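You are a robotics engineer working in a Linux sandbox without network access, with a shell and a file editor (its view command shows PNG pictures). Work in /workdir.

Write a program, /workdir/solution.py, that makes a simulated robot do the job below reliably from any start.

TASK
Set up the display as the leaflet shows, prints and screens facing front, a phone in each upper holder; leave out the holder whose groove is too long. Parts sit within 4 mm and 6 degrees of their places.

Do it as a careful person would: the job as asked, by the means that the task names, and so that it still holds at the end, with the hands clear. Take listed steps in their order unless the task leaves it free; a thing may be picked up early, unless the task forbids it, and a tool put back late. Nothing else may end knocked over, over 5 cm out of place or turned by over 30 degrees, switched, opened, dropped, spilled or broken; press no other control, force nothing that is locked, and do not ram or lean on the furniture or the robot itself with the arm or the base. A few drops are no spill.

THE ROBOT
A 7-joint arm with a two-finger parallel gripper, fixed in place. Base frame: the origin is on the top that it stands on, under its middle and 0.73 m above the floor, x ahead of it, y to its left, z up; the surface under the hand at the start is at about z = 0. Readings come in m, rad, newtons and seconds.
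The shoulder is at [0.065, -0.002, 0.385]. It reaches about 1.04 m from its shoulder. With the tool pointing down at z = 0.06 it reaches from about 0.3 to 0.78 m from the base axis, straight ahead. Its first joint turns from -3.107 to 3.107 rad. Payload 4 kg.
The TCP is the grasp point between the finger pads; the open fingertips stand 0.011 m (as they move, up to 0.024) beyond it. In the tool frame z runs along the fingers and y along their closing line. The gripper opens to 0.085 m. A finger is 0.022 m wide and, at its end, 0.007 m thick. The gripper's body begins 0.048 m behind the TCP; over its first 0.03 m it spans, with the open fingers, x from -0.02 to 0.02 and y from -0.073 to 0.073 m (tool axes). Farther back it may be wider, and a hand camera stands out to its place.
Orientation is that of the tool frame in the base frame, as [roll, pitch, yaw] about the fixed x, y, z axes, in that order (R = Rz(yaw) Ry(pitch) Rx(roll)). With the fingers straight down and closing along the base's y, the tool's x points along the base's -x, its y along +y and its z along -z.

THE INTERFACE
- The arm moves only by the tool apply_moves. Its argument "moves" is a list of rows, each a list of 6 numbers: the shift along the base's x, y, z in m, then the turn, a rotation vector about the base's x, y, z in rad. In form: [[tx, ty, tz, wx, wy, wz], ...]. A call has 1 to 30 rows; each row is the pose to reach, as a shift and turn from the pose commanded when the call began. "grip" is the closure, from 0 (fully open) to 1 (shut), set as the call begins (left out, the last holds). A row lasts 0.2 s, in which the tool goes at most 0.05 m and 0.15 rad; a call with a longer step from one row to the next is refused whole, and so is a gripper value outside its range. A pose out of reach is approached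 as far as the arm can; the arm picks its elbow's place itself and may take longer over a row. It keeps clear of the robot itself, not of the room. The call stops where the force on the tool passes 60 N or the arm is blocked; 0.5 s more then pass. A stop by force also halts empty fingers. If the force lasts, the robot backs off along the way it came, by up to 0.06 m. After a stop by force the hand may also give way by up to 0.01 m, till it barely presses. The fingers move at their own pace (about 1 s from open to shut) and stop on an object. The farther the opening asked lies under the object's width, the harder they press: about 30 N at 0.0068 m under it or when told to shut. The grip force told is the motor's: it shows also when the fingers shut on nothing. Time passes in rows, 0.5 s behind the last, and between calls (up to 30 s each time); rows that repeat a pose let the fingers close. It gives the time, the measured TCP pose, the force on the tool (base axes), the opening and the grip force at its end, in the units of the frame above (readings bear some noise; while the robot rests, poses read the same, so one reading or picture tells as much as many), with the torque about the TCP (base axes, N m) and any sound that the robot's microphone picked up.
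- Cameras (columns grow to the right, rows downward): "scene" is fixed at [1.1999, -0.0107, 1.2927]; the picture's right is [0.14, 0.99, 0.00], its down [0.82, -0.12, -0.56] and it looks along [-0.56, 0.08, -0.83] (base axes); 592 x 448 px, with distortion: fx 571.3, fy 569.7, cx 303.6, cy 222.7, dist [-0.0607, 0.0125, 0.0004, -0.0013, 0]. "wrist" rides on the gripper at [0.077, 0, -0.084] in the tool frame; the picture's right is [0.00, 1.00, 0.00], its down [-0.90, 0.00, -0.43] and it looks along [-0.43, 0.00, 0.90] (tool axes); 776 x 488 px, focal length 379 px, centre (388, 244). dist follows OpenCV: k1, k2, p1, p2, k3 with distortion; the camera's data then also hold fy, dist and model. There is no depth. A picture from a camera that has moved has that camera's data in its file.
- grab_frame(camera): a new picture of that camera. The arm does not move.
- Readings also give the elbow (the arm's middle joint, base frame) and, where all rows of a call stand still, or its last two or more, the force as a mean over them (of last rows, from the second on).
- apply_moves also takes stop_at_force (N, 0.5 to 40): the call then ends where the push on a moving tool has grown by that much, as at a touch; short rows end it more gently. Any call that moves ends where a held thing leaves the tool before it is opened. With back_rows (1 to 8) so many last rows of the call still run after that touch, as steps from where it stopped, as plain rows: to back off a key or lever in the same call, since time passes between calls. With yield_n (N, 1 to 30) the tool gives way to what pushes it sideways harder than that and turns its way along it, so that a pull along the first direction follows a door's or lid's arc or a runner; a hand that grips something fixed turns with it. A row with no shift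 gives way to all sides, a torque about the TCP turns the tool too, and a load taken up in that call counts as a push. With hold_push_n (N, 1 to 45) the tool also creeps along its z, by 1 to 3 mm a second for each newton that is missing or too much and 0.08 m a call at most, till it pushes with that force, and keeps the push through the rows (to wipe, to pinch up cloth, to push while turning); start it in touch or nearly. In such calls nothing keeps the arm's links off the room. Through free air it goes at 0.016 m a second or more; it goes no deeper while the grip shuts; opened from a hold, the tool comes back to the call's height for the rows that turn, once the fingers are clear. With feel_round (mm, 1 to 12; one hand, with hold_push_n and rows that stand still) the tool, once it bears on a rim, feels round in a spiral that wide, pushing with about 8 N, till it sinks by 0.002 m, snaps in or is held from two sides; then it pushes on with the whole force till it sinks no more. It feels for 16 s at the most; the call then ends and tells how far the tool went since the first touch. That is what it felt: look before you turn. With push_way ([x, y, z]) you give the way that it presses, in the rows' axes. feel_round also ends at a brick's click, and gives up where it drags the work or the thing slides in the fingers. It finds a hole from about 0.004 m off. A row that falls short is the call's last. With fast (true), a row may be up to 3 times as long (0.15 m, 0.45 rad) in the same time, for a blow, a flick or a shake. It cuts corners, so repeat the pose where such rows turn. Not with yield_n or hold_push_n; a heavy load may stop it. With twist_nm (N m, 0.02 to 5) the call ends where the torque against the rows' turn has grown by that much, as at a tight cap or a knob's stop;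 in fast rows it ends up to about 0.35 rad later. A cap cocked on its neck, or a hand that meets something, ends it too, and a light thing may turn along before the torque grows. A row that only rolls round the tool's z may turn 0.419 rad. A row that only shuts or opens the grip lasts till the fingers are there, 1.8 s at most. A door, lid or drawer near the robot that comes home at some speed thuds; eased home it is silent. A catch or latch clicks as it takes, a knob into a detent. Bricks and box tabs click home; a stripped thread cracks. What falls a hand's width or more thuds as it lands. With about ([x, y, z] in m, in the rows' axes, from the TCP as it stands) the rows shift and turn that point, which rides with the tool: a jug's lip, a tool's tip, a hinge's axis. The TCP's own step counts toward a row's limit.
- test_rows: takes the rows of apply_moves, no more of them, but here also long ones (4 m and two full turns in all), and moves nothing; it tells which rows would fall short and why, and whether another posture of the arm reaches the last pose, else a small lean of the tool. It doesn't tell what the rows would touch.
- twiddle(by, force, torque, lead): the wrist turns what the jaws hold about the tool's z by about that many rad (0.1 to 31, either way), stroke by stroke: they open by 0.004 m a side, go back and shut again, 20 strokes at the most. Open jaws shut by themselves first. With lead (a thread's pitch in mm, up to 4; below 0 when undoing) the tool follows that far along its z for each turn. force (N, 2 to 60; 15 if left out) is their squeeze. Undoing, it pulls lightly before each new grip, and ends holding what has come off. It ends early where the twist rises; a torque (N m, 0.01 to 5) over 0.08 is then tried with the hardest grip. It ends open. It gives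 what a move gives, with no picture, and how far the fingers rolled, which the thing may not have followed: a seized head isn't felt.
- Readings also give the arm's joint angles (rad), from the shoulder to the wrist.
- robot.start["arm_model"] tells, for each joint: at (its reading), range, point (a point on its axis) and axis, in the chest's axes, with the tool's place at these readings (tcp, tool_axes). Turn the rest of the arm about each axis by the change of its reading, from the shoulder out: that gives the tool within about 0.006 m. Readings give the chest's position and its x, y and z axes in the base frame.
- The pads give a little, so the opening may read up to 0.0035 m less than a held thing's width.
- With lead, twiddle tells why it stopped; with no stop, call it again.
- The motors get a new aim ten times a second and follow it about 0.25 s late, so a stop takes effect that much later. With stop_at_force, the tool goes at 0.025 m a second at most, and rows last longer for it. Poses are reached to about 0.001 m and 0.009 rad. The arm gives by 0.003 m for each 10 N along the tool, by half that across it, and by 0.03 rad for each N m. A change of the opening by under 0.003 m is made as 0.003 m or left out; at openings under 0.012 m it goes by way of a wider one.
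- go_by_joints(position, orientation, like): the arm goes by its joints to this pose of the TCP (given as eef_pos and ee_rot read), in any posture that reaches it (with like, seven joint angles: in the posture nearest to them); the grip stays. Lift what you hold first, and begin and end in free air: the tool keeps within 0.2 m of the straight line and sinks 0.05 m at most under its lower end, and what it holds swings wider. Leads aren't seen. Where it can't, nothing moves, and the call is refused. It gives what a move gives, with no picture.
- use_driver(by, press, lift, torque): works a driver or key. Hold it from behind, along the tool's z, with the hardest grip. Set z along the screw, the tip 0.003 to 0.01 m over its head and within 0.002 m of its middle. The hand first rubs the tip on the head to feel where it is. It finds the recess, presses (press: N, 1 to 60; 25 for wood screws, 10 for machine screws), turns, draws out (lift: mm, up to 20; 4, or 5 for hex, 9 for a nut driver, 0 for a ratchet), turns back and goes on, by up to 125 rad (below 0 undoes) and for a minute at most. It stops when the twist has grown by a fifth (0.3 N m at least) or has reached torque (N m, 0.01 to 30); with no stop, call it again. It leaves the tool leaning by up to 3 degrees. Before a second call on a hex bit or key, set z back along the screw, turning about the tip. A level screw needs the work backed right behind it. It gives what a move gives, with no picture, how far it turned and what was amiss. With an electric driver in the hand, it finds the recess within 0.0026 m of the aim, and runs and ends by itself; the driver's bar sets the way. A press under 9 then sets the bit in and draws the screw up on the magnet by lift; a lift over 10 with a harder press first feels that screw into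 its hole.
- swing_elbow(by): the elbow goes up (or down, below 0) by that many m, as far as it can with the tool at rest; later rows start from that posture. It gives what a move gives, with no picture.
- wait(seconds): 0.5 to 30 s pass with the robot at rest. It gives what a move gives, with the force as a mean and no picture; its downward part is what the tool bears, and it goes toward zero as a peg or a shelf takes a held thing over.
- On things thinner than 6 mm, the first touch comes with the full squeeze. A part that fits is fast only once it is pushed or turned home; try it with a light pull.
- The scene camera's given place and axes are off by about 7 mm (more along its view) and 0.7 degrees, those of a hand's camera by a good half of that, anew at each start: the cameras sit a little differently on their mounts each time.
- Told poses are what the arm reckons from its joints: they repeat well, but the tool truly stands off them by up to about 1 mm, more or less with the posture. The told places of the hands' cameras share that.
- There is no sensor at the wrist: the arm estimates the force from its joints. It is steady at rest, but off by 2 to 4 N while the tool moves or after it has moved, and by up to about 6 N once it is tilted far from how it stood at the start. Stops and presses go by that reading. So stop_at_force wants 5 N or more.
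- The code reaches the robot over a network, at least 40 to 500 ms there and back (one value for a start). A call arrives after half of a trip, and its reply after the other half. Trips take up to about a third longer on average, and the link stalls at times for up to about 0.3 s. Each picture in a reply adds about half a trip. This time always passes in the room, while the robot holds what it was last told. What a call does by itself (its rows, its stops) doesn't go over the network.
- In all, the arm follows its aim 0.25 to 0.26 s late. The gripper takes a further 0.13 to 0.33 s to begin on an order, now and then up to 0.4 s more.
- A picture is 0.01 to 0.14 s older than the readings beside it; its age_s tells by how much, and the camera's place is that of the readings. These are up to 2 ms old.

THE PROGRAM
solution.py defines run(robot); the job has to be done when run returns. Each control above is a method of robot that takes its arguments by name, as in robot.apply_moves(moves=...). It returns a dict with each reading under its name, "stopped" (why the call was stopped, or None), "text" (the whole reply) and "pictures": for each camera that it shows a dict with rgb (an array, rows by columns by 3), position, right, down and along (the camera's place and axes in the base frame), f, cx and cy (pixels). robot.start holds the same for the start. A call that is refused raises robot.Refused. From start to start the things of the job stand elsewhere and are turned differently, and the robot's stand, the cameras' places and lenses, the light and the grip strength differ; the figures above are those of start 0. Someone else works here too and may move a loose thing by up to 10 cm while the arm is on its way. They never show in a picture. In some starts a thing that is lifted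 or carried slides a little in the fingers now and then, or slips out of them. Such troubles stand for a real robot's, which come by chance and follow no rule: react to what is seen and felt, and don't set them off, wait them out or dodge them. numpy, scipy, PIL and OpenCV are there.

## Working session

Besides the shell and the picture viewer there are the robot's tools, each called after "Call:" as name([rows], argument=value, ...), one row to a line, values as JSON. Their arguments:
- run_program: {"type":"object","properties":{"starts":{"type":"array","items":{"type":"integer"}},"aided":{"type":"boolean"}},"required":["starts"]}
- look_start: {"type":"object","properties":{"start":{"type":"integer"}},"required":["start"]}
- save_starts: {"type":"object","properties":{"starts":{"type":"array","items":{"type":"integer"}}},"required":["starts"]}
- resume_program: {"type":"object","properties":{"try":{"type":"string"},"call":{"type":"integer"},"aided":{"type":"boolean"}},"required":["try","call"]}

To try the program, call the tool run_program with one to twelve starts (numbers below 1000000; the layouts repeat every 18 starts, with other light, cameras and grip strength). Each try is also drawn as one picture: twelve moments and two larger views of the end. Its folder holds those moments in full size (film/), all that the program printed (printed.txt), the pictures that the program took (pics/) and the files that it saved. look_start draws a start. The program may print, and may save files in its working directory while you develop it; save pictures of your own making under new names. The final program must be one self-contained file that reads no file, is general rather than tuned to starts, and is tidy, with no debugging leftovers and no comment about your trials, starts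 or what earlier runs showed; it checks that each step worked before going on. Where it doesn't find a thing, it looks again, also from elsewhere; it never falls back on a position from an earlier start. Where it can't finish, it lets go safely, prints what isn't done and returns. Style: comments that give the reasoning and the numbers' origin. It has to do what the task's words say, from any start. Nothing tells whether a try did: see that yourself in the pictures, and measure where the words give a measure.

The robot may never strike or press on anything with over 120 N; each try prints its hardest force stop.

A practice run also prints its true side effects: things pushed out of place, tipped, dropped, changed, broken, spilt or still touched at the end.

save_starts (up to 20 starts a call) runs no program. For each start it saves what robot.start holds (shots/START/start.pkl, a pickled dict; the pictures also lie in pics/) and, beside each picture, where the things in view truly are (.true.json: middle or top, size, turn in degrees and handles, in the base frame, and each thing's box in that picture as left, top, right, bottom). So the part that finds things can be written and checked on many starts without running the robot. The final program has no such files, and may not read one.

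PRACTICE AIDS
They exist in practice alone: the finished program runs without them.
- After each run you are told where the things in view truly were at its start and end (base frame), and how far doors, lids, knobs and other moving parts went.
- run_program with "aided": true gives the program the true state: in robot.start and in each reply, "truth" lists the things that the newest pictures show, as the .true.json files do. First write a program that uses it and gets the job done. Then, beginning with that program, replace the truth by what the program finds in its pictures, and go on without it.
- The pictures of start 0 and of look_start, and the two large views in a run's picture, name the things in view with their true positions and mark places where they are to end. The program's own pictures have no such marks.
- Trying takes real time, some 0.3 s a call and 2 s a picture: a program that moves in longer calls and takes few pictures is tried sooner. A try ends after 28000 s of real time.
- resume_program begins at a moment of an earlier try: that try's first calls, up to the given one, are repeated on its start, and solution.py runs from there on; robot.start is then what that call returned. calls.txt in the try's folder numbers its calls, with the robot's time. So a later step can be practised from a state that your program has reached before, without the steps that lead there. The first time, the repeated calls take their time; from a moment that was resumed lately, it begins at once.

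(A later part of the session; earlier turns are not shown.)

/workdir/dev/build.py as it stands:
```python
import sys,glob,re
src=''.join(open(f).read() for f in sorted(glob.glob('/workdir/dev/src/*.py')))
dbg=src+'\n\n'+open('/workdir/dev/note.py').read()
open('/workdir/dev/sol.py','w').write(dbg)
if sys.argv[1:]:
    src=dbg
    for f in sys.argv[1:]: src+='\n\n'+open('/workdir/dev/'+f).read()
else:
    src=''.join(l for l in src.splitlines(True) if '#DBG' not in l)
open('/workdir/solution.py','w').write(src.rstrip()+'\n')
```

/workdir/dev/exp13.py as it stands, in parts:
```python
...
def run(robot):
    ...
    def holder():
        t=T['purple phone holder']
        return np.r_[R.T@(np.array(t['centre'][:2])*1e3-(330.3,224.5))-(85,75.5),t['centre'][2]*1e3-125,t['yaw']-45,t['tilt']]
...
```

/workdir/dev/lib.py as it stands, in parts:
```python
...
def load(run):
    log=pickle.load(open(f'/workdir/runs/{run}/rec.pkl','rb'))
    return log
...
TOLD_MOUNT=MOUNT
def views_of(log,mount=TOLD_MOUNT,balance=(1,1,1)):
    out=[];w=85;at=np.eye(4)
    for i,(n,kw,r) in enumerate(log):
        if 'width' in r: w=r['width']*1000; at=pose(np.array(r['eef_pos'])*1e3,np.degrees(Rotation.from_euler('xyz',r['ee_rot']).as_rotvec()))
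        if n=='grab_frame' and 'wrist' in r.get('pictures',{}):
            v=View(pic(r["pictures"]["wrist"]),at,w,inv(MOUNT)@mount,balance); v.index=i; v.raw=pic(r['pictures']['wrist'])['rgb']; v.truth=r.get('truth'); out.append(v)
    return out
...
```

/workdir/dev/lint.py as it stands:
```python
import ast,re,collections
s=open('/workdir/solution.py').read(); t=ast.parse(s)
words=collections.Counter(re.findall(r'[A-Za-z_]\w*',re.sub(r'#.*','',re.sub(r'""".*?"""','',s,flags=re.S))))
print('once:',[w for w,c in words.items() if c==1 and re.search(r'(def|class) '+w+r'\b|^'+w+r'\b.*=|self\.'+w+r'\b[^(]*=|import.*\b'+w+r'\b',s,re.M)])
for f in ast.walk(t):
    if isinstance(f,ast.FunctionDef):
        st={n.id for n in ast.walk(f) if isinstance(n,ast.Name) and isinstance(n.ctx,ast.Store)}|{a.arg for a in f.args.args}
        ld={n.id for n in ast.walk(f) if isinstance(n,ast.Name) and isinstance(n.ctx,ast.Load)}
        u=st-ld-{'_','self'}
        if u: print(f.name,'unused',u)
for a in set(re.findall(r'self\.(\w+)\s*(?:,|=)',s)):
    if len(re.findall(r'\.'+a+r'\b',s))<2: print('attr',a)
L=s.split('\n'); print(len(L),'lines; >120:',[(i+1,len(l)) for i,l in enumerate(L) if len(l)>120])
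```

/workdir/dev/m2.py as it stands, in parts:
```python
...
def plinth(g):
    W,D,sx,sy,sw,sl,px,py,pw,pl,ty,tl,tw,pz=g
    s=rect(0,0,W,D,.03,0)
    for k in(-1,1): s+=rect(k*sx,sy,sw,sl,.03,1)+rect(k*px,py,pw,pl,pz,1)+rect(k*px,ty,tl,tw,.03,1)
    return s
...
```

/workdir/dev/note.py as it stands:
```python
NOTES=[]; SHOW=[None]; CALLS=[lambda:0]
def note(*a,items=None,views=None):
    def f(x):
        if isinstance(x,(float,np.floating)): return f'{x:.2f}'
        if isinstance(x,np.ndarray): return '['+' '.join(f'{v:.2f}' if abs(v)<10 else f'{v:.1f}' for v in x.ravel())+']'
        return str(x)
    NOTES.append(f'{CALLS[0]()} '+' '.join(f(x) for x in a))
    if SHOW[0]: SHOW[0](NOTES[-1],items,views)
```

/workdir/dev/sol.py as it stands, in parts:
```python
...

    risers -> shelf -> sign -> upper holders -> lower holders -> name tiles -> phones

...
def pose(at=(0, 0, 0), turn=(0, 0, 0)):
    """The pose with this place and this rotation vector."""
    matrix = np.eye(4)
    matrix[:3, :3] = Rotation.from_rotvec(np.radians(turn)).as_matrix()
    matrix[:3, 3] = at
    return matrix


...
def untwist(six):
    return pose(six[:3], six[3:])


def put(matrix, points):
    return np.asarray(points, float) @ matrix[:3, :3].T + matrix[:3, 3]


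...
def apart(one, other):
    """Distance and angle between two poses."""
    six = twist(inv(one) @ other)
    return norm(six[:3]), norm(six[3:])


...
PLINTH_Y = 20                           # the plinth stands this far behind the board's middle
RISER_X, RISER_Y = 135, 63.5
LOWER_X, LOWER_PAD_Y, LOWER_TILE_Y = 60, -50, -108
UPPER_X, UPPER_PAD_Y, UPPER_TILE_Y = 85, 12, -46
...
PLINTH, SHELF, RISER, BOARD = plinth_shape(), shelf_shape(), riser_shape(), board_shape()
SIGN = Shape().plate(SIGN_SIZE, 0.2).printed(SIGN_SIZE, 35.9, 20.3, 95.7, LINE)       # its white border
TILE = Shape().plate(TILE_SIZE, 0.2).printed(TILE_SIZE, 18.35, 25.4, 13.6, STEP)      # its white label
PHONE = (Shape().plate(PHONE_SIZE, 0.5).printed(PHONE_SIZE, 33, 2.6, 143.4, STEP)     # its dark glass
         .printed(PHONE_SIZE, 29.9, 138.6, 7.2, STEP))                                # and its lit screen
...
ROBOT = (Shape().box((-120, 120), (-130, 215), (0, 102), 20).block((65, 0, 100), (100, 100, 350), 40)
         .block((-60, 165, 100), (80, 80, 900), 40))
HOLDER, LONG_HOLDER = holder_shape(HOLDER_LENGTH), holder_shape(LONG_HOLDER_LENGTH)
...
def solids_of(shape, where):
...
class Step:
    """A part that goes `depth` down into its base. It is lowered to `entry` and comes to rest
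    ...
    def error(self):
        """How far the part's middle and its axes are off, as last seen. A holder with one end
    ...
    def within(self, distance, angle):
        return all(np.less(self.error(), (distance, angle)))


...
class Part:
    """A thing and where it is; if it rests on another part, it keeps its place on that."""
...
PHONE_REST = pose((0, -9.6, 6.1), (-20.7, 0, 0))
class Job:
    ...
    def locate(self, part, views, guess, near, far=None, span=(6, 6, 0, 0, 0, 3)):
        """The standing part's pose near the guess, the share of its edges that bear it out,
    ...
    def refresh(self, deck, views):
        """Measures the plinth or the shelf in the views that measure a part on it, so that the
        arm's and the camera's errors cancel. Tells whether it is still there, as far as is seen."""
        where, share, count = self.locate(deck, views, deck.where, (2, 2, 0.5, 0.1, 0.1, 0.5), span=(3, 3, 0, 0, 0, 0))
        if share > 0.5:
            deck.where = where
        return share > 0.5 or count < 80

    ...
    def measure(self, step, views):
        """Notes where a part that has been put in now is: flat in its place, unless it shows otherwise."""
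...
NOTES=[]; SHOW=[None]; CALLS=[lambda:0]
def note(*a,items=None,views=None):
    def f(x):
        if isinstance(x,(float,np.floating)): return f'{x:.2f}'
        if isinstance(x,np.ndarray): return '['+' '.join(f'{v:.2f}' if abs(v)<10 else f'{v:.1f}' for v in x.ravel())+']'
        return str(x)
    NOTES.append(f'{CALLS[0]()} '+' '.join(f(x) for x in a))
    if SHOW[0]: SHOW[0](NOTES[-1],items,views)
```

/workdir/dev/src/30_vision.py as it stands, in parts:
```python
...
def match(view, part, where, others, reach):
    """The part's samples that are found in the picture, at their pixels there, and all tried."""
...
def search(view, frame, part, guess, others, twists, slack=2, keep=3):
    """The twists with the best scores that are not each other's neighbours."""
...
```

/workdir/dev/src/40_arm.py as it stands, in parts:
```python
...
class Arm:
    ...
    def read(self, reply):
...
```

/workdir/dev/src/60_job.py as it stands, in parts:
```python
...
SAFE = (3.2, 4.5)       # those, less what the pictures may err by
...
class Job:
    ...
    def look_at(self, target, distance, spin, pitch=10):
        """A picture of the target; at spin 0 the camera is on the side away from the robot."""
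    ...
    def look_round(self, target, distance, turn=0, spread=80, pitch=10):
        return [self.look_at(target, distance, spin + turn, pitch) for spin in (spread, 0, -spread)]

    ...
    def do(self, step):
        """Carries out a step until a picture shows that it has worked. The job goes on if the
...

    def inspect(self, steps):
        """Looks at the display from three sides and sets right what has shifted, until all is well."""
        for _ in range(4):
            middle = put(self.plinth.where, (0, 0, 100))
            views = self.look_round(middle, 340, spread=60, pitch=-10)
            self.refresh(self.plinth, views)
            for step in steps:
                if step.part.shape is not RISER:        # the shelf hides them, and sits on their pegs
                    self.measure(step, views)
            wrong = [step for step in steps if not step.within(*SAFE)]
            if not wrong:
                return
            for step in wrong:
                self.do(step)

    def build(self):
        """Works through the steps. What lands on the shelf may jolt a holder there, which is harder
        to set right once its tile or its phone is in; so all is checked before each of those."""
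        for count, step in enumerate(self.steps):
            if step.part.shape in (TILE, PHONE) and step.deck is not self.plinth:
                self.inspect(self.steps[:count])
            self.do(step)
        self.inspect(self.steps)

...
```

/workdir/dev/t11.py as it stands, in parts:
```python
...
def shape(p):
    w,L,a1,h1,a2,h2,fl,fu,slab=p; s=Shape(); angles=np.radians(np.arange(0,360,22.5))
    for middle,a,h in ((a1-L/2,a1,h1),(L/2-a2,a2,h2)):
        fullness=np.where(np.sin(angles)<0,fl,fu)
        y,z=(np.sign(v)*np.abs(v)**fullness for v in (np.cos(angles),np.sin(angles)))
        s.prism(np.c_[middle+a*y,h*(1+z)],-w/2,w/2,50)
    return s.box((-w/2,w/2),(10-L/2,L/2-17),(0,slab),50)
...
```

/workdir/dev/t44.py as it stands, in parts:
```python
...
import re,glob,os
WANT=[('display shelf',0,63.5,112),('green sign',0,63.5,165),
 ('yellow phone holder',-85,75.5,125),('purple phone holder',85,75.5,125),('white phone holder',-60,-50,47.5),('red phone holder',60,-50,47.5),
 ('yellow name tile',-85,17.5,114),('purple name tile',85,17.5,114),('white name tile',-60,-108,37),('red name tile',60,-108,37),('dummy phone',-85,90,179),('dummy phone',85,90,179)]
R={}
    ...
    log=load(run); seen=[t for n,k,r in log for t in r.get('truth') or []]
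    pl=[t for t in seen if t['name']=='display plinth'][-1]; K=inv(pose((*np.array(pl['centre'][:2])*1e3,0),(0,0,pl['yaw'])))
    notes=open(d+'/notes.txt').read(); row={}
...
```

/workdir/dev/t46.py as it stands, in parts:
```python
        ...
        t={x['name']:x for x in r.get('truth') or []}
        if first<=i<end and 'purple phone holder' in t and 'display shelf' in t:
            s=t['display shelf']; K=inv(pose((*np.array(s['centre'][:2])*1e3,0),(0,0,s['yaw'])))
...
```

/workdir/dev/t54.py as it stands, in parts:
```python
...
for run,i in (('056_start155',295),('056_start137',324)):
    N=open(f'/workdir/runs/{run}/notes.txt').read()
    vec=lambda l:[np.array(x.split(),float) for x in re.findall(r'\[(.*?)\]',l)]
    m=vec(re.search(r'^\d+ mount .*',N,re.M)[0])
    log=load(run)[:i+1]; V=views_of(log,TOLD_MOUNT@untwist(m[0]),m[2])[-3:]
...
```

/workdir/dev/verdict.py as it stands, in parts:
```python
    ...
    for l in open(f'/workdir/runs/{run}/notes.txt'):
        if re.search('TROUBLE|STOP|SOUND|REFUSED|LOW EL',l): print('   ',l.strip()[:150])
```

View /tmp/a.png

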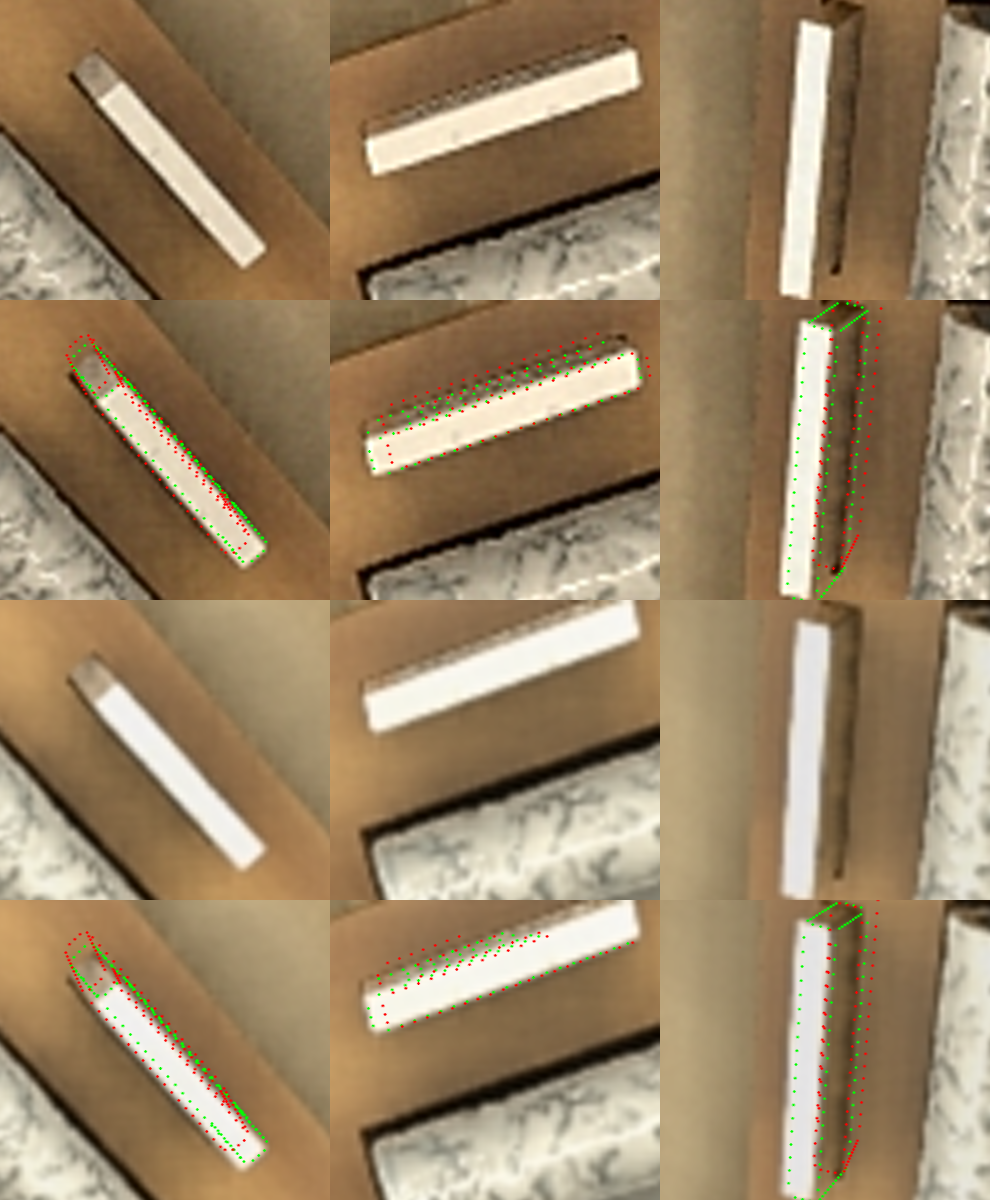

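```bash
cd /workdir/dev; cat > t55.py <<'EOF'
"""replays recorded inspections offline: as now / each view aligned on the plinth"""
from lib import *
import re,os
low,high=18,12; foot=5
def build(P,names,truth):
    job=Job.__new__(Job); job.load=None; job.parts=[Part('robot',ROBOT,np.eye(4))]
    pl=job.plinth=job.add('plinth',PLINTH,P); steps=[]
    def add(name,shape,base,place,deck=None,colour=None):
        part=job.add(name,shape,place,base,colour=colour); steps.append(Step(part,base,place,3,None,deck)); return part
    for s in (1,-1): job.add('riser',RISER,pose((s*RISER_X,RISER_Y,foot)),pl)
    sh=add('shelf',SHELF,pl,pose((0,RISER_Y,foot+78))); add('sign',SIGN,sh,pose((0,0,20)))
    pls=[("yellow",sh,-UPPER_X,UPPER_PAD_Y,UPPER_TILE_Y,high),("purple",sh,UPPER_X,UPPER_PAD_Y,UPPER_TILE_Y,high),("white",pl,-LOWER_X,LOWER_PAD_Y,LOWER_TILE_Y,low),("red",pl,LOWER_X,LOWER_PAD_Y,LOWER_TILE_Y,low)]
    H={c:add(c+' holder',HOLDER,b,pose((x,y,t-3)),colour=c) for c,b,x,y,_,t in pls}
    for c,b,x,_,y,t in pls:
        if c+' name tile' in names: add(c+' name tile',TILE,b,pose((x,y,t-8)),colour=c)
    for c in ('yellow','purple')[:names.count('phone')]: add('phone',PHONE,H[c],PHONE_REST,sh)
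    return job,steps
out=[]
for d in sys.argv[2:]:
    run=os.path.basename(d); N=open(d+'/notes.txt').read()
    vec=lambda l:[np.array(x.split(),float) for x in re.findall(r'\[(.*?)\]',l)]
    m=vec(re.search(r'^\d+ mount .*',N,re.M)[0]); log=load(run)
    G={}
    for i,n in re.findall(r'^(\d+) rests ([a-z ]+) \[',N,re.M): G.setdefault(int(i),[]).append(n)
    I=[i for i,n in G.items() if len(n)>=6]
    idx=[i for i,(n,k,r) in enumerate(log) if n=='grab_frame']
    for i in I[-3:]:
        g=[j for j in idx if j<=i][-3:]
        truth=[t for j in g for t in log[j][2]['truth']]
        tp=[t for n,k,r in log[:i+1] for t in r.get('truth') or [] if t['name']=='display plinth'][-1]
        P=pose((*np.array(tp['centre'][:2])*1e3,12),(0,0,tp['yaw']))
        for variant in (0,1):
            V=[views_of(log[j-1:j+1],TOLD_MOUNT@untwist(m[0]),m[2])[-1] for j in g]
            for v in V: v.wood=solids_of(BOARD,P@pose((0,-PLINTH_Y,0)))[:1]
            job,steps=build(P,G[i],truth); job.refresh(job.plinth,V); reg=[]
            if variant:
                for v in V:
                    where,share,count=job.locate(job.plinth,[v],job.plinth.where,(2,2,1,.1,.1,.3),span=(3,3,0,0,0,0))
                    reg.append((share,count,apart(where,job.plinth.where)[0]))
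                    if share>.5: v.camera=job.plinth.where@inv(where)@v.camera
            for st in steps:
                sol.NOTES.clear(); job.measure(st,V); share=float(sol.NOTES[0].split(']')[1].split()[0])
                p=st.part; h={HOLDER:20.5}.get(p.shape,p.shape.skin[:,2].max()/2); mid=put(inv(job.plinth.where)@p.where,(0,0,h))
                nm={'shelf':'display shelf','sign':'green sign','phone':'dummy phone'}.get(p.name,p.name.replace(' holder',' phone holder'))
                c=[mid-put(inv(P),np.array(t['centre'])*1e3) for t in truth if t['name']==nm]
                out.append((run,i,variant,p.name,share,st.error()[0],min(c,key=norm) if c else np.full(3,np.nan),reg))
pickle.dump(out,open(sys.argv[1],'wb'))
EOF
R=$(ls -d ../runs/05[056]_start* | grep -v 055_start155); A=$(echo "$R" | awk 'NR%2'); B=$(echo "$R" | awk 'NR%2==0')
(OMP_NUM_THREADS=1 timeout 560 python3 t55.py /tmp/i1.pkl $A &  OMP_NUM_THREADS=1 timeout 560 python3 t55.py /tmp/i2.pkl $B; wait)
cat > t56.py <<'EOF'
import pickle,numpy as np
np.set_printoptions(suppress=True,precision=2,linewidth=200)
o=pickle.load(open('/tmp/i1.pkl','rb'))+pickle.load(open('/tmp/i2.pkl','rb'))
for name in dict.fromkeys(e[3] for e in o):
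    for v in sorted({e[2] for e in o}):
        E=[e for e in o if e[3]==name and e[2]==v]; s=np.array([e[4] for e in E]); d=np.array([e[6] for e in E]); d=d-np.nanmedian(d,0)
        print(f'{name:18}',v,len(E),'share min/5%/med',np.percentile(s,[0,5,50]),'err vs truth sd',np.nanstd(d,0),'max %.1f'%np.nanmax(np.linalg.norm(d,axis=1)),'judged>3.2:',sum(e[5]>3.2 for e in E))
R=np.array([r for e in o if e[2]==1 and e[3]=='shelf' for r in e[7]]); print('reg share,count,shift',np.percentile(R,[0,5,50,95,100],axis=0))
EOF
python3 t56.py
```

```text
shelf              0 105 share min/5%/med [0.75 0.79 0.87] err vs truth sd [0.4  0.47 0.05] max 1.2 judged>3.2: 0
shelf              1 105 share min/5%/med [0.72 0.76 0.88] err vs truth sd [0.4  0.43 0.06] max 1.2 judged>3.2: 0
sign               0 105 share min/5%/med [0.81 0.91 0.97] err vs truth sd [0.36 0.55 0.09] max 1.4 judged>3.2: 0
sign               1 105 share min/5%/med [0.76 0.82 0.97] err vs truth sd [0.36 0.52 0.1 ] max 1.3 judged>3.2: 0
yellow holder      0 105 share min/5%/med [0.61 0.68 0.8 ] err vs truth sd [0.61 0.89 0.07] max 2.6 judged>3.2: 1
yellow holder      1 105 share min/5%/med [0.61 0.65 0.77] err vs truth sd [0.6  0.93 0.07] max 2.5 judged>3.2: 1
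purple holder      0 105 share min/5%/med [0.65 0.68 0.8 ] err vs truth sd [0.57 0.7  0.07] max 2.1 judged>3.2: 1
purple holder      1 105 share min/5%/med [0.64 0.66 0.79] err vs truth sd [0.59 0.7  0.08] max 2.3 judged>3.2: 1
white holder       0 105 share min/5%/med [0.63 0.82 0.89] err vs truth sd [0.36 0.53 0.01] max 1.2 judged>3.2: 0
white holder       1 105 share min/5%/med [0.72 0.82 0.89] err vs truth sd [0.35 0.53 0.02] max 1.6 judged>3.2: 0
red holder         0 105 share min/5%/med [0.61 0.63 0.71] err vs truth sd [0.46 0.55 0.01] max 1.4 judged>3.2: 0
red holder         1 105 share min/5%/med [0.6  0.63 0.72] err vs truth sd [0.44 0.52 0.01] max 1.3 judged>3.2: 0
yellow name tile   0 104 share min/5%/med [0.86 0.88 0.99] err vs truth sd [0.41 0.59 0.07] max 1.4 judged>3.2: 0
yellow name tile   1 104 share min/5%/med [0.75 0.82 0.96] err vs truth sd [0.4  0.54 0.08] max 1.8 judged>3.2: 0
purple name tile   0 103 share min/5%/med [0.85 0.91 0.98] err vs truth sd [0.33 0.51 0.07] max 1.4 judged>3.2: 0
purple name tile   1 103 share min/5%/med [0.64 0.93 0.98] err vs truth sd [0.35 0.44 0.07] max 1.1 judged>3.2: 0
white name tile    0 103 share min/5%/med [0.49 0.7  0.82] err vs truth sd [0.54 1.05 2.13] max 15.9 judged>3.2: 3
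white name tile    1 103 share min/5%/med [0.54 0.68 0.81] err vs truth sd [0.44 1.12 0.51] max 11.2 judged>3.2: 1
red name tile      0 103 share min/5%/med [0.67 0.73 0.83] err vs truth sd [0.69 0.58 2.29] max 14.2 judged>3.2: 3
red name tile      1 103 share min/5%/med [0.68 0.75 0.86] err vs truth sd [0.46 0.51 0.15] max 1.4 judged>3.2: 0
phone              0 109 share min/5%/med [0.62 0.67 0.76] err vs truth sd [0.53 0.88 0.51] max 3.2 judged>3.2: 0
phone              1 109 share min/5%/med [0.56 0.61 0.74] err vs truth sd [0.54 0.89 0.64] max 3.1 judged>3.2: 0
reg share,count,shift [[  0.56 201.     0.02]
 [  0.67 222.7    0.12]
 [  0.79 254.     0.39]
 [  0.95 268.3    1.28]
 [  0.99 306.     3.48]]
```

```bash
cd /workdir/dev; python3 - <<'EOF'
p='src/60_job.py'; s=open(p).read()
old=s[s.index("    def inspect(self, steps):"):s.index("    def build(self):")]
new='''    def look_close(self, step):
        """Measures a part on the display again, from near and from its front."""
        view = self.look_at(put(step.base.where @ step.place, step.part.shape.skin.mean(0)), 250, 0, -10)
        self.refresh(step.deck, [view])
        self.measure(step, [view])

    def inspect(self, steps):
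        """Looks at the display from three sides and sets right what has shifted, until all is well."""
        steps = [step for step in steps if step.part.shape is not RISER]    # the shelf sits on them and hides them
        for _ in range(4):
            middle = put(self.plinth.where, (0, 0, 100))
            views = self.look_round(middle, 340, spread=60, pitch=-10)
            self.refresh(self.plinth, views)
            for step in steps:
                self.measure(step, views)
            for step in steps:
                if not (step.part.glaze or step.within(*SAFE)):     # seen edge-on, a plate is easily mistaken
                    note('CLOSE LOOK', step.part.name) #DBG
                    self.look_close(step)
            wrong = [step for step in steps if not step.within(*SAFE)]
            if not wrong:
                return
            for step in wrong:
                self.do(step)

'''
s=s.replace(old,new); open(p,'w').write(s)
EOF
cat > exp_close.py <<'EOF'
_build=Job.build
def _b(self):
    _build(self)
    for step in self.steps:
        if step.part.shape is not RISER and not step.part.glaze:
            before=np.array(step.error()); self.look_close(step)
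            note('forced', step.part.name, before, np.array(step.error()), NOTES[-2].split(']')[1])
Job.build=_b
EOF
sed -i "s/TROUBLE|STOP|SOUND|REFUSED|LOW EL/TROUBLE|STOP|SOUND|REFUSED|CLOSE/" verdict.py
python3 build.py; python3 lint.py; python3 build.py exp_close.py hook.py
```

```text
once: ['run']
1835 lines; >120: []
```

Call:
run_program(starts=[155,137,169,170,171,172,173,174,175,176], aided=true)

```text
start 155: the program ran to its end; ended at 764 s after 375 calls; force stops 0; side effects: none; picture: runs/057_start155/film.png
truly, at the start (base frame, m): display riser middle [0.362, -0.38, 0.057], turned 90.0 degrees; display riser middle [0.362, -0.322, 0.057], turned 90.0 degrees; display shelf middle [0.462, -0.493, 0.029], turned 180.0 degrees; green sign middle [0.457, -0.353, 0.062], turned 90.0 degrees; dummy phone middle [0.347, 0.115, 0.085], turned 90.0 degrees; yellow phone holder middle [0.443, 0.1, 0.033], turned 91.0 degrees; yellow name tile middle [0.592, -0.393, 0.027], turned 90.0 degrees; dummy phone middle [0.347, 0.23, 0.085], turned 90.0 degrees; purple phone holder middle [0.57, 0.175, 0.033], turned 0.0 degrees; purple name tile middle [0.592, -0.318, 0.027], turned 90.0 degrees; white phone holder middle [0.542, 0.08, 0.033], turned -77.0 degrees; white name tile middle [0.532, -0.393, 0.027], turned 90.0 degrees; red phone holder middle [0.45, 0.247, 0.032], turned 13.0 degrees; red name tile middle [0.532, -0.318, 0.027], turned 90.0 degrees; display plinth middle [0.442, -0.125, 0.021], turned 90.0 degrees; display ware board middle [0.462, -0.125, 0.021], turned 90.0 degrees
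truly, at the end (base frame, m): display riser middle [0.379, -0.26, 0.061], turned 90.0 degrees; display riser middle [0.379, 0.01, 0.061], turned 90.0 degrees; display shelf middle [0.38, -0.125, 0.112], turned 90.0 degrees; green sign middle [0.38, -0.125, 0.165], turned 90.0 degrees; dummy phone middle [0.353, -0.209, 0.179], turned 89.0 degrees; yellow phone holder middle [0.368, -0.21, 0.125], turned -1.0 degrees; yellow name tile middle [0.426, -0.21, 0.114], turned 90.0 degrees; dummy phone middle [0.352, -0.039, 0.179], turned 90.0 degrees; purple phone holder middle [0.368, -0.04, 0.125], turned 0.0 degrees; purple name tile middle [0.426, -0.04, 0.114], turned 90.0 degrees; white phone holder middle [0.494, -0.185, 0.048], turned 0.0 degrees; white name tile middle [0.551, -0.185, 0.037], turned 90.0 degrees; red phone holder middle [0.493, -0.065, 0.047], turned 0.0 degrees; red name tile middle [0.551, -0.065, 0.037], turned 90.0 degrees; display plinth middle [0.442, -0.125, 0.021], turned 90.0 degrees
The display is set up.

start 137: the program ran to its end; ended at 744 s after 389 calls; force stops 0; side effects: none; picture: runs/057_start137/film.png
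truly, at the start (base frame, m): display riser middle [0.362, -0.38, 0.057], turned 90.0 degrees; display riser middle [0.362, -0.322, 0.057], turned 90.0 degrees; display shelf middle [0.462, -0.493, 0.029], turned -180.0 degrees; green sign middle [0.457, -0.353, 0.062], turned 90.0 degrees; dummy phone middle [0.347, 0.115, 0.085], turned 90.0 degrees; yellow phone holder middle [0.443, 0.1, 0.033], turned 91.0 degrees; yellow name tile middle [0.592, -0.393, 0.027], turned 90.0 degrees; dummy phone middle [0.347, 0.23, 0.085], turned 90.0 degrees; purple phone holder middle [0.57, 0.175, 0.033], turned 0.0 degrees; purple name tile middle [0.592, -0.318, 0.027], turned 90.0 degrees; white phone holder middle [0.541, 0.08, 0.033], turned -77.0 degrees; white name tile middle [0.532, -0.393, 0.027], turned 90.0 degrees; red phone holder middle [0.45, 0.247, 0.032], turned 13.0 degrees; red name tile middle [0.532, -0.318, 0.027], turned 90.0 degrees; display leaflet middle [0.15, -0.492, 0.133], turned 89.0 degrees; display plinth middle [0.442, -0.125, 0.021], turned 90.0 degrees
truly, at the end (base frame, m): display riser middle [0.379, -0.26, 0.061], turned 90.0 degrees; display riser middle [0.379, 0.01, 0.061], turned 90.0 degrees; display shelf middle [0.379, -0.125, 0.112], turned 90.0 degrees; green sign middle [0.379, -0.125, 0.165], turned 90.0 degrees; dummy phone middle [0.352, -0.211, 0.179], turned 90.0 degrees; yellow phone holder middle [0.366, -0.21, 0.125], turned 0.0 degrees; yellow name tile middle [0.425, -0.21, 0.114], turned 89.0 degrees; dummy phone middle [0.352, -0.041, 0.179], turned 91.0 degrees; purple phone holder middle [0.367, -0.04, 0.125], turned 1.0 degrees; purple name tile middle [0.426, -0.04, 0.114], turned 90.0 degrees;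 white phone holder middle [0.492, -0.185, 0.048], turned 0.0 degrees; white name tile middle [0.55, -0.185, 0.037], turned 90.0 degrees; red phone holder middle [0.492, -0.065, 0.047], turned -1.0 degrees; red name tile middle [0.55, -0.064, 0.037], turned 90.0 degrees; display plinth middle [0.442, -0.125, 0.021], turned 90.0 degrees
purple holder: it slipped out of the fingers
The display is set up.

start 169: the program ran to its end; ended at 780 s after 377 calls; force stops 0; side effects: none; picture: runs/057_start169/film.png
truly, at the start (base frame, m): display riser middle [0.454, -0.013, 0.057], turned 135.0 degrees; display riser middle [0.413, 0.028, 0.057], turned 135.0 degrees; display shelf middle [0.605, -0.022, 0.029], turned -135.0 degrees; green sign middle [0.502, 0.074, 0.062], turned 135.0 degrees; dummy phone middle [0.093, 0.327, 0.085], turned 135.0 degrees; yellow phone holder middle [0.194, 0.385, 0.033], turned 45.0 degrees; yellow name tile middle [0.626, 0.141, 0.027], turned 135.0 degrees; dummy phone middle [0.012, 0.408, 0.085], turned 135.0 degrees; purple phone holder middle [0.204, 0.504, 0.033], turned -128.0 degrees; purple name tile middle [0.573, 0.194, 0.027], turned 135.0 degrees; white phone holder middle [0.272, 0.463, 0.033], turned 45.0 degrees; white name tile middle [0.583, 0.099, 0.027], turned 135.0 degrees; red phone holder middle [0.072, 0.495, 0.032], turned 31.0 degrees; red name tile middle [0.53, 0.152, 0.027], turned 135.0 degrees; display plinth middle [0.33, 0.224, 0.021], turned 135.0 degrees; display ware board middle [0.344, 0.238, 0.021], turned 135.0 degrees
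truly, at the end (base frame, m): display riser middle [0.381, 0.084, 0.061], turned 135.0 degrees; display riser middle [0.19, 0.275, 0.061], turned 135.0 degrees; display shelf middle [0.286, 0.18, 0.112], turned 135.0 degrees; green sign middle [0.286, 0.18, 0.165], turned 135.0 degrees; dummy phone middle [0.327, 0.101, 0.179], turned 135.0 degrees; yellow phone holder middle [0.338, 0.11, 0.125], turned 44.0 degrees; yellow name tile middle [0.379, 0.152, 0.114], turned 135.0 degrees; dummy phone middle [0.205, 0.22, 0.179], turned 134.0 degrees; purple phone holder middle [0.216, 0.231, 0.125], turned 44.0 degrees; purple name tile middle [0.259, 0.273, 0.114], turned 135.0 degrees; white phone holder middle [0.409, 0.218, 0.048], turned 45.0 degrees; white name tile middle [0.45, 0.258, 0.037], turned 135.0 degrees; red phone holder middle [0.323, 0.302, 0.047], turned 45.0 degrees; red name tile middle [0.364, 0.343, 0.037], turned 135.0 degrees; display plinth middle [0.33, 0.224, 0.021], turned 135.0 degrees
The display is set up.

start 170: the program ran to its end; ended at 830 s after 351 calls; force stops 0; side effects: none; picture: runs/057_start170/film.png
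truly, at the start (base frame, m): display riser middle [0.454, -0.013, 0.057], turned 135.0 degrees; display riser middle [0.413, 0.028, 0.057], turned 135.0 degrees; display shelf middle [0.628, -0.044, 0.029], turned 43.0 degrees; green sign middle [0.502, 0.074, 0.062], turned 135.0 degrees; dummy phone middle [0.093, 0.327, 0.085], turned 135.0 degrees; yellow phone holder middle [0.194, 0.385, 0.033], turned 45.0 degrees; yellow name tile middle [0.626, 0.141, 0.027], turned 135.0 degrees; dummy phone middle [0.012, 0.408, 0.085], turned 135.0 degrees; purple phone holder middle [0.208, 0.527, 0.033], turned 45.0 degrees; purple name tile middle [0.573, 0.194, 0.027], turned 135.0 degrees; white phone holder middle [0.272, 0.463, 0.033], turned 45.0 degrees; white name tile middle [0.583, 0.099, 0.027], turned 135.0 degrees; red phone holder middle [0.067, 0.513, 0.032], turned 45.0 degrees; red name tile middle [0.53, 0.152, 0.027], turned 135.0 degrees; long yellow phone holder middle [0.142, 0.588, 0.033], turned 45.0 degrees; display plinth middle [0.33, 0.224, 0.021], turned 135.0 degrees
truly, at the end (base frame, m): display riser middle [0.381, 0.084, 0.061], turned 135.0 degrees; display riser middle [0.19, 0.276, 0.061], turned 135.0 degrees; display shelf middle [0.285, 0.181, 0.112], turned 135.0 degrees; green sign middle [0.285, 0.181, 0.165], turned 135.0 degrees; dummy phone middle [0.326, 0.1, 0.179], turned 135.0 degrees; yellow phone holder middle [0.336, 0.111, 0.125], turned 45.0 degrees; yellow name tile middle [0.378, 0.153, 0.114], turned 135.0 degrees; dummy phone middle [0.204, 0.219, 0.179], turned 135.0 degrees; purple phone holder middle [0.215, 0.23, 0.125], turned 45.0 degrees; purple name tile middle [0.258, 0.273, 0.114], turned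 135.0 degrees; white phone holder middle [0.409, 0.218, 0.048], turned 45.0 degrees; white name tile middle [0.45, 0.259, 0.037], turned 135.0 degrees; red phone holder middle [0.323, 0.302, 0.047], turned 44.0 degrees; red name tile middle [0.364, 0.344, 0.037], turned 135.0 degrees; display plinth middle [0.33, 0.225, 0.021], turned 135.0 degrees
The display is set up.

start 171: the program ran to its end; ended at 922 s after 404 calls; force stops 0; side effects: none; picture: runs/057_start171/film.png
truly, at the start (base frame, m): display riser middle [0.212, -0.38, 0.057], turned 90.0 degrees; display riser middle [0.212, -0.322, 0.057], turned 90.0 degrees; display shelf middle [0.357, -0.55, 0.029], turned 169.0 degrees; green sign middle [0.307, -0.353, 0.062], turned 90.0 degrees; dummy phone middle [0.197, 0.115, 0.085], turned 90.0 degrees; yellow phone holder middle [0.31, 0.085, 0.033], turned 0.0 degrees; yellow name tile middle [0.442, -0.393, 0.027], turned 90.0 degrees; dummy phone middle [0.197, 0.23, 0.085], turned 90.0 degrees; purple phone holder middle [0.388, 0.179, 0.033], turned 102.0 degrees; purple name tile middle [0.442, -0.318, 0.027], turned 90.0 degrees; white phone holder middle [0.42, 0.085, 0.033], turned 0.0 degrees; white name tile middle [0.382, -0.393, 0.027], turned 90.0 degrees; red phone holder middle [0.31, 0.265, 0.032], turned 0.0 degrees; red name tile middle [0.382, -0.318, 0.027], turned 90.0 degrees; display ware board middle [0.312, -0.125, 0.021], turned 90.0 degrees; display plinth middle [0.292, -0.125, 0.021], turned 90.0 degrees
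truly, at the end (base frame, m): display riser middle [0.229, -0.26, 0.061], turned 90.0 degrees; display riser middle [0.229, 0.01, 0.061], turned 90.0 degrees; display shelf middle [0.23, -0.125, 0.112], turned 90.0 degrees; green sign middle [0.23, -0.125, 0.165], turned 90.0 degrees; dummy phone middle [0.203, -0.211, 0.179], turned 90.0 degrees; yellow phone holder middle [0.218, -0.211, 0.125], turned 0.0 degrees; yellow name tile middle [0.277, -0.21, 0.114], turned 90.0 degrees; dummy phone middle [0.201, -0.04, 0.179], turned 89.0 degrees; purple phone holder middle [0.216, -0.04, 0.125], turned -1.0 degrees; purple name tile middle [0.276, -0.04, 0.114], turned 90.0 degrees; white phone holder middle [0.343, -0.185, 0.048], turned -1.0 degrees; white name tile middle [0.4, -0.186, 0.037], turned 90.0 degrees; red phone holder middle [0.342, -0.065, 0.047], turned 0.0 degrees; red name tile middle [0.401, -0.065, 0.037], turned 90.0 degrees; display plinth middle [0.292, -0.125, 0.021], turned 90.0 degrees
The display is set up.

start 172: the program ran to its end; ended at 671 s after 351 calls; force stops 0; side effects: none; picture: runs/057_start172/film.png
truly, at the start (base frame, m): display riser middle [0.383, 0.058, 0.057], turned 135.0 degrees; display riser middle [0.342, 0.099, 0.057], turned 135.0 degrees; display shelf middle [0.534, 0.049, 0.029], turned -135.0 degrees; green sign middle [0.431, 0.144, 0.062], turned 135.0 degrees; dummy phone middle [0.023, 0.397, 0.085], turned 135.0 degrees; yellow phone holder middle [0.124, 0.456, 0.033], turned 45.0 degrees; yellow name tile middle [0.555, 0.211, 0.027], turned 135.0 degrees; dummy phone middle [-0.059, 0.479, 0.085], turned 135.0 degrees; purple phone holder middle [0.138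, 0.598, 0.033], turned 45.0 degrees; purple name tile middle [0.502, 0.264, 0.027], turned 135.0 degrees; white phone holder middle [0.194, 0.528, 0.033], turned 152.0 degrees; white name tile middle [0.513, 0.169, 0.027], turned 135.0 degrees; red phone holder middle [-0.004, 0.583, 0.032], turned 45.0 degrees; red name tile middle [0.46, 0.222, 0.027], turned 135.0 degrees; display plinth middle [0.26, 0.295, 0.021], turned 135.0 degrees; display ware board middle [0.274, 0.309, 0.021], turned 135.0 degrees
truly, at the end (base frame, m): display riser middle [0.311, 0.155, 0.061], turned 135.0 degrees; display riser middle [0.12, 0.346, 0.061], turned 135.0 degrees; display shelf middle [0.216, 0.25, 0.112], turned 135.0 degrees; green sign middle [0.216, 0.25, 0.165], turned 135.0 degrees; dummy phone middle [0.258, 0.171, 0.179], turned 135.0 degrees; yellow phone holder middle [0.268, 0.182, 0.125], turned 45.0 degrees; yellow name tile middle [0.309, 0.223, 0.114], turned 135.0 degrees; dummy phone middle [0.137, 0.291, 0.179], turned 135.0 degrees; purple phone holder middle [0.147, 0.302, 0.125], turned 45.0 degrees; purple name tile middle [0.189, 0.343, 0.114], turned 135.0 degrees; white phone holder middle [0.337, 0.288, 0.048], turned 45.0 degrees; white name tile middle [0.379, 0.33, 0.037], turned 135.0 degrees; red phone holder middle [0.253, 0.372, 0.047], turned 45.0 degrees; red name tile middle [0.294, 0.414, 0.037], turned 135.0 degrees; display plinth middle [0.26, 0.295, 0.021], turned 135.0 degrees
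The display is set up.

start 173: the program ran to its end; ended at 670 s after 368 calls; force stops 0; side effects: none; picture: runs/057_start173/film.png
truly, at the start (base frame, m): display riser middle [0.362, -0.38, 0.057], turned 90.0 degrees; display riser middle [0.362, -0.322, 0.057], turned 90.0 degrees; display shelf middle [0.462, -0.493, 0.029], turned 180.0 degrees; green sign middle [0.457, -0.353, 0.062], turned 90.0 degrees; dummy phone middle [0.347, 0.115, 0.085], turned 90.0 degrees; yellow phone holder middle [0.443, 0.1, 0.033], turned 91.0 degrees; yellow name tile middle [0.592, -0.393, 0.027], turned 90.0 degrees; dummy phone middle [0.347, 0.23, 0.085], turned 90.0 degrees; purple phone holder middle [0.57, 0.175, 0.033], turned 0.0 degrees; purple name tile middle [0.592, -0.318, 0.027], turned 90.0 degrees; white phone holder middle [0.542, 0.08, 0.033], turned -77.0 degrees; white name tile middle [0.532, -0.393, 0.027], turned 90.0 degrees; red phone holder middle [0.45, 0.247, 0.032], turned 13.0 degrees; red name tile middle [0.532, -0.318, 0.027], turned 90.0 degrees; display leaflet middle [0.15, -0.492, 0.133], turned 89.0 degrees; display plinth middle [0.442, -0.125, 0.021], turned 90.0 degrees
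truly, at the end (base frame, m): display riser middle [0.379, -0.261, 0.061], turned 90.0 degrees; display riser middle [0.379, 0.009, 0.061], turned 90.0 degrees; display shelf middle [0.38, -0.126, 0.112], turned 90.0 degrees; green sign middle [0.379, -0.126, 0.165], turned 90.0 degrees; dummy phone middle [0.353, -0.211, 0.179], turned 90.0 degrees; yellow phone holder middle [0.368, -0.211, 0.125], turned 0.0 degrees; yellow name tile middle [0.426, -0.211, 0.114], turned 90.0 degrees; dummy phone middle [0.352, -0.041, 0.179], turned 91.0 degrees; purple phone holder middle [0.367, -0.041, 0.125], turned 1.0 degrees; purple name tile middle [0.425, -0.041, 0.114], turned 90.0 degrees; white phone holder middle [0.492, -0.185, 0.048], turned 0.0 degrees; white name tile middle [0.55, -0.185, 0.037], turned 90.0 degrees; red phone holder middle [0.492, -0.065, 0.047], turned 0.0 degrees; red name tile middle [0.55, -0.065, 0.037], turned 90.0 degrees; display plinth middle [0.442, -0.125, 0.021], turned 90.0 degrees
The display is set up.

start 174: the program ran to its end; ended at 703 s after 359 calls; force stops 0; side effects: none; picture: runs/057_start174/film.png
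truly, at the start (base frame, m): display riser middle [0.419, -0.048, 0.057], turned 135.0 degrees; display riser middle [0.378, -0.007, 0.057], turned 135.0 degrees; display shelf middle [0.624, -0.09, 0.029], turned -130.0 degrees; green sign middle [0.467, 0.038, 0.062], turned 135.0 degrees; dummy phone middle [0.058, 0.291, 0.085], turned 135.0 degrees; yellow phone holder middle [0.159, 0.35, 0.033], turned 45.0 degrees; yellow name tile middle [0.59, 0.106, 0.027], turned 135.0 degrees; dummy phone middle [-0.023, 0.373, 0.085], turned 135.0 degrees; purple phone holder middle [0.173, 0.492, 0.033], turned 45.0 degrees; purple name tile middle [0.537, 0.159, 0.027], turned 135.0 degrees; white phone holder middle [0.237, 0.428, 0.033], turned 45.0 degrees; white name tile middle [0.548, 0.063, 0.027], turned 135.0 degrees; red phone holder middle [0.045, 0.472, 0.032], turned -37.0 degrees; red name tile middle [0.495, 0.116, 0.027], turned 135.0 degrees; display plinth middle [0.295, 0.189, 0.021], turned 135.0 degrees; display ware board middle [0.309, 0.203, 0.021], turned 135.0 degrees
truly, at the end (base frame, m): display riser middle [0.363, 0.066, 0.061], turned 135.0 degrees; display riser middle [0.172, 0.257, 0.061], turned 135.0 degrees; display shelf middle [0.268, 0.161, 0.112], turned 135.0 degrees; green sign middle [0.267, 0.161, 0.165], turned 135.0 degrees; dummy phone middle [0.309, 0.082, 0.179], turned 135.0 degrees; yellow phone holder middle [0.319, 0.092, 0.125], turned 45.0 degrees; yellow name tile middle [0.36, 0.134, 0.114], turned 135.0 degrees; dummy phone middle [0.187, 0.201, 0.179], turned 135.0 degrees; purple phone holder middle [0.198, 0.212, 0.125], turned 45.0 degrees; purple name tile middle [0.24, 0.254, 0.114], turned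 135.0 degrees; white phone holder middle [0.39, 0.199, 0.048], turned 45.0 degrees; white name tile middle [0.431, 0.241, 0.037], turned 135.0 degrees; red phone holder middle [0.304, 0.284, 0.047], turned 45.0 degrees; red name tile middle [0.346, 0.325, 0.037], turned 135.0 degrees; display plinth middle [0.312, 0.206, 0.021], turned 135.0 degrees
The display is set up.

start 175: the program ran to its end; ended at 758 s after 349 calls; force stops 0; side effects: none; picture: runs/057_start175/film.png
truly, at the start (base frame, m): display riser middle [0.454, -0.013, 0.057], turned 135.0 degrees; display riser middle [0.413, 0.028, 0.057], turned 135.0 degrees; display shelf middle [0.605, -0.022, 0.029], turned -135.0 degrees; green sign middle [0.502, 0.074, 0.062], turned 135.0 degrees; dummy phone middle [0.093, 0.327, 0.085], turned 135.0 degrees; yellow phone holder middle [0.194, 0.385, 0.033], turned 45.0 degrees; yellow name tile middle [0.626, 0.141, 0.027], turned 135.0 degrees; dummy phone middle [0.012, 0.408, 0.085], turned 135.0 degrees; purple phone holder middle [0.209, 0.527, 0.033], turned 45.0 degrees; purple name tile middle [0.573, 0.194, 0.027], turned 135.0 degrees; white phone holder middle [0.272, 0.463, 0.033], turned 45.0 degrees; white name tile middle [0.583, 0.098, 0.027], turned 135.0 degrees; red phone holder middle [0.07, 0.508, 0.032], turned 173.0 degrees; red name tile middle [0.53, 0.151, 0.027], turned 135.0 degrees; display plinth middle [0.33, 0.224, 0.021], turned 135.0 degrees; display ware board middle [0.344, 0.238, 0.021], turned 135.0 degrees
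truly, at the end (base frame, m): display riser middle [0.381, 0.084, 0.061], turned 135.0 degrees; display riser middle [0.19, 0.275, 0.061], turned 135.0 degrees; display shelf middle [0.286, 0.18, 0.112], turned 135.0 degrees; green sign middle [0.287, 0.18, 0.165], turned 135.0 degrees; dummy phone middle [0.328, 0.101, 0.179], turned 135.0 degrees; yellow phone holder middle [0.339, 0.111, 0.125], turned 44.0 degrees; yellow name tile middle [0.38, 0.153, 0.114], turned 135.0 degrees; dummy phone middle [0.206, 0.22, 0.179], turned 135.0 degrees; purple phone holder middle [0.217, 0.231, 0.125], turned 45.0 degrees; purple name tile middle [0.259, 0.273, 0.114], turned 135.0 degrees; white phone holder middle [0.408, 0.217, 0.048], turned 45.0 degrees; white name tile middle [0.449, 0.258, 0.037], turned 135.0 degrees; red phone holder middle [0.323, 0.302, 0.047], turned 45.0 degrees; red name tile middle [0.364, 0.343, 0.037], turned 135.0 degrees; display plinth middle [0.33, 0.224, 0.021], turned 135.0 degrees
The display is set up.

start 176: the program ran to its end; ended at 813 s after 401 calls; force stops 0; side effects: none; picture: runs/057_start176/film.png
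truly, at the start (base frame, m): display riser middle [0.383, -0.013, 0.057], turned 135.0 degrees; display riser middle [0.342, 0.028, 0.057], turned 135.0 degrees; display shelf middle [0.534, -0.022, 0.029], turned -135.0 degrees; green sign middle [0.431, 0.074, 0.062], turned 135.0 degrees; dummy phone middle [0.022, 0.327, 0.085], turned 135.0 degrees; yellow phone holder middle [0.113, 0.396, 0.033], turned 160.0 degrees; yellow name tile middle [0.555, 0.141, 0.027], turned 135.0 degrees; dummy phone middle [-0.059, 0.408, 0.085], turned 135.0 degrees; purple phone holder middle [0.138, 0.527, 0.033], turned 45.0 degrees; purple name tile middle [0.502, 0.194, 0.027], turned 135.0 degrees; white phone holder middle [0.201, 0.463, 0.033], turned 45.0 degrees; white name tile middle [0.513, 0.098, 0.027], turned 135.0 degrees; red phone holder middle [-0.004, 0.513, 0.032], turned 45.0 degrees; red name tile middle [0.46, 0.152, 0.027], turned 135.0 degrees; display plinth middle [0.259, 0.224, 0.021], turned 135.0 degrees; display ware board middle [0.274, 0.238, 0.021], turned 135.0 degrees
truly, at the end (base frame, m): display riser middle [0.33, 0.104, 0.061], turned 135.0 degrees; display riser middle [0.139, 0.295, 0.061], turned 135.0 degrees; display shelf middle [0.235, 0.2, 0.112], turned 135.0 degrees; green sign middle [0.235, 0.2, 0.165], turned 135.0 degrees; dummy phone middle [0.275, 0.121, 0.179], turned 135.0 degrees; yellow phone holder middle [0.286, 0.131, 0.125], turned 45.0 degrees; yellow name tile middle [0.329, 0.172, 0.114], turned 135.0 degrees; dummy phone middle [0.155, 0.239, 0.179], turned 135.0 degrees; purple phone holder middle [0.166, 0.25, 0.125], turned 45.0 degrees; purple name tile middle [0.208, 0.293, 0.114], turned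 135.0 degrees; white phone holder middle [0.358, 0.237, 0.048], turned 45.0 degrees; white name tile middle [0.398, 0.277, 0.037], turned 135.0 degrees; red phone holder middle [0.272, 0.322, 0.047], turned 44.0 degrees; red name tile middle [0.313, 0.363, 0.037], turned 135.0 degrees; display plinth middle [0.279, 0.244, 0.021], turned 135.0 degrees
The display is set up.
```

```bash
cd /workdir/dev; python3 verdict.py $(cd ../runs; ls -d 057_start*) 2>&1 | cut -c1-200; cat > t57.py <<'EOF'
import re,glob,numpy as np
np.set_printoptions(suppress=True,precision=2,linewidth=200)
D={}
for f in glob.glob('/workdir/runs/057_start*/notes.txt'):
    for n,a,b,s,c in re.findall(r'forced ([a-z ]+) \[(.*?)\] \[(.*?)\]\s+(\S+) (\d+)',open(f).read()):
        D.setdefault(n,[]).append([*map(float,a.split()),*map(float,b.split()),float(s),int(c)])
for n,v in D.items(): v=np.array(v); print(f'{n:18}',len(v),'3-view max',v[:,:2].max(0),'close max',v[:,2:4].max(0),'share min/med',v[:,4].min(),np.median(v[:,4]),'count min',v[:,5].min())
# first-try misses of pecks, before and after the change of the hand's pose
for pre in (['046','047','050','055'],['056','057']):
    S={}
    for p in pre:
        for f in glob.glob(f'/workdir/runs/{p}_start*/notes.txt'):
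            if '055_start155' in f or '056_start137' in f: continue
            name=None
            for l in open(f):
                if m:=re.match(r'\d+ grasp ([a-z ]+?) [\d.]',l): name=m[1].split()[-1]
                elif name and ' down ' in l:
                    S.setdefault(name,[]).append(float(re.findall(r'\[(.*?)\]',l)[1].split()[2])>=3); name=None
    print(pre,{k:f'{sum(v)}/{len(v)}' for k,v in S.items()})
EOF
python3 t57.py
```

```text
== 057_start137 390 all within 2.4 mm / 2 deg
    142 STOP stopped in row 7: the held thing left the tool; the commanded pose is now the measured one
    143 TROUBLE purple holder it slipped out of the fingers
    312 CLOSE LOOK white name tile
    314 CLOSE LOOK red name tile
== 057_start155 376 all within 2.4 mm / 2 deg
    296 CLOSE LOOK red name tile
    326 CLOSE LOOK white name tile
    328 CLOSE LOOK red name tile
== 057_start169 378 all within 2.4 mm / 2 deg
== 057_start170 352 dummy phone [-0.1  3.3  0. ] yaw 0 tilt 21
== 057_start171 405 yellow name tile [-0.  -2.5  0. ] yaw 0 tilt 0
== 057_start172 352 all within 2.4 mm / 2 deg
== 057_start173 369 all within 2.4 mm / 2 deg
== 057_start174 360 all within 2.4 mm / 2 deg
== 057_start175 350 yellow name tile [-0.6 -2.7  0. ] yaw 0 tilt 0
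== 057_start176 402 all within 2.4 mm / 2 deg
shelf              10 3-view max [1.57 0.18] close max [1.98 0.49] share min/med 0.84 0.88 count min 284.0
sign               10 3-view max [0.93 0.49] close max [0.76 0.22] share min/med 0.95 0.975 count min 205.0
yellow name tile   10 3-view max [0.97 1.79] close max [0.72 0.93] share min/med 0.94 1.0 count min 69.0
purple name tile   10 3-view max [0.83 1.67] close max [0.64 0.45] share min/med 0.95 0.99 count min 91.0
white name tile    10 3-view max [0.64 1.22] close max [0.67 0.25] share min/med 0.99 1.0 count min 90.0
red name tile      10 3-view max [1.01 3.53] close max [0.75 0.59] share min/med 0.9 0.96 count min 91.0
phone              20 3-view max [2.28 1.97] close max [2.6 1.6] share min/med 0.76 0.895 count min 217.0
['046', '047', '050', '055'] {'riser': '0/97', 'shelf': '1/47', 'sign': '1/47', 'holder': '2/192', 'tile': '41/189', 'phone': '0/96'}
['056', '057'] {'riser': '0/42', 'shelf': '1/21', 'sign': '0/21', 'holder': '1/86', 'tile': '21/85', 'phone': '0/40'}
```

```bash
cd /workdir/dev; cp -r src src_c10b; python3 build.py; python3 lint.py; cd ..; grep -n -i "DBG\|note(\|truth\|pickle\|open(\|trial\|start [0-9]\|imwrite\|earlier" solution.py; python3 -c "import ast,sys; ast.parse(open('solution.py').read()); print('parses')"; md5sum solution.py; ls runs | grep -o "start[0-9]*" | sort -u | sed 's/start//' | sort -n | tr '\n' ' '
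```

```text
once: ['run']
1835 lines; >120: []
parses
ed1ffdcffceafa966f69041a51935828  solution.py
0 1 2 3 4 5 6 7 8 9 10 11 12 13 15 17 19 20 21 22 23 24 26 27 33 35 37 38 41 45 50 51 53 58 59 63 71 100 101 102 103 104 105 106 107 108 109 110 111 112 113 114 115 116 117 118 119 120 121 122 123 124 125 126 127 128 129 130 131 132 133 134 135 136 137 138 139 140 141 142 143 144 145 146 147 148 149 150 151 152 153 154 155 156 157 158 159 160 161 162 163 164 165 166 167 168 169 170 171 172 173 174 175 176 
```

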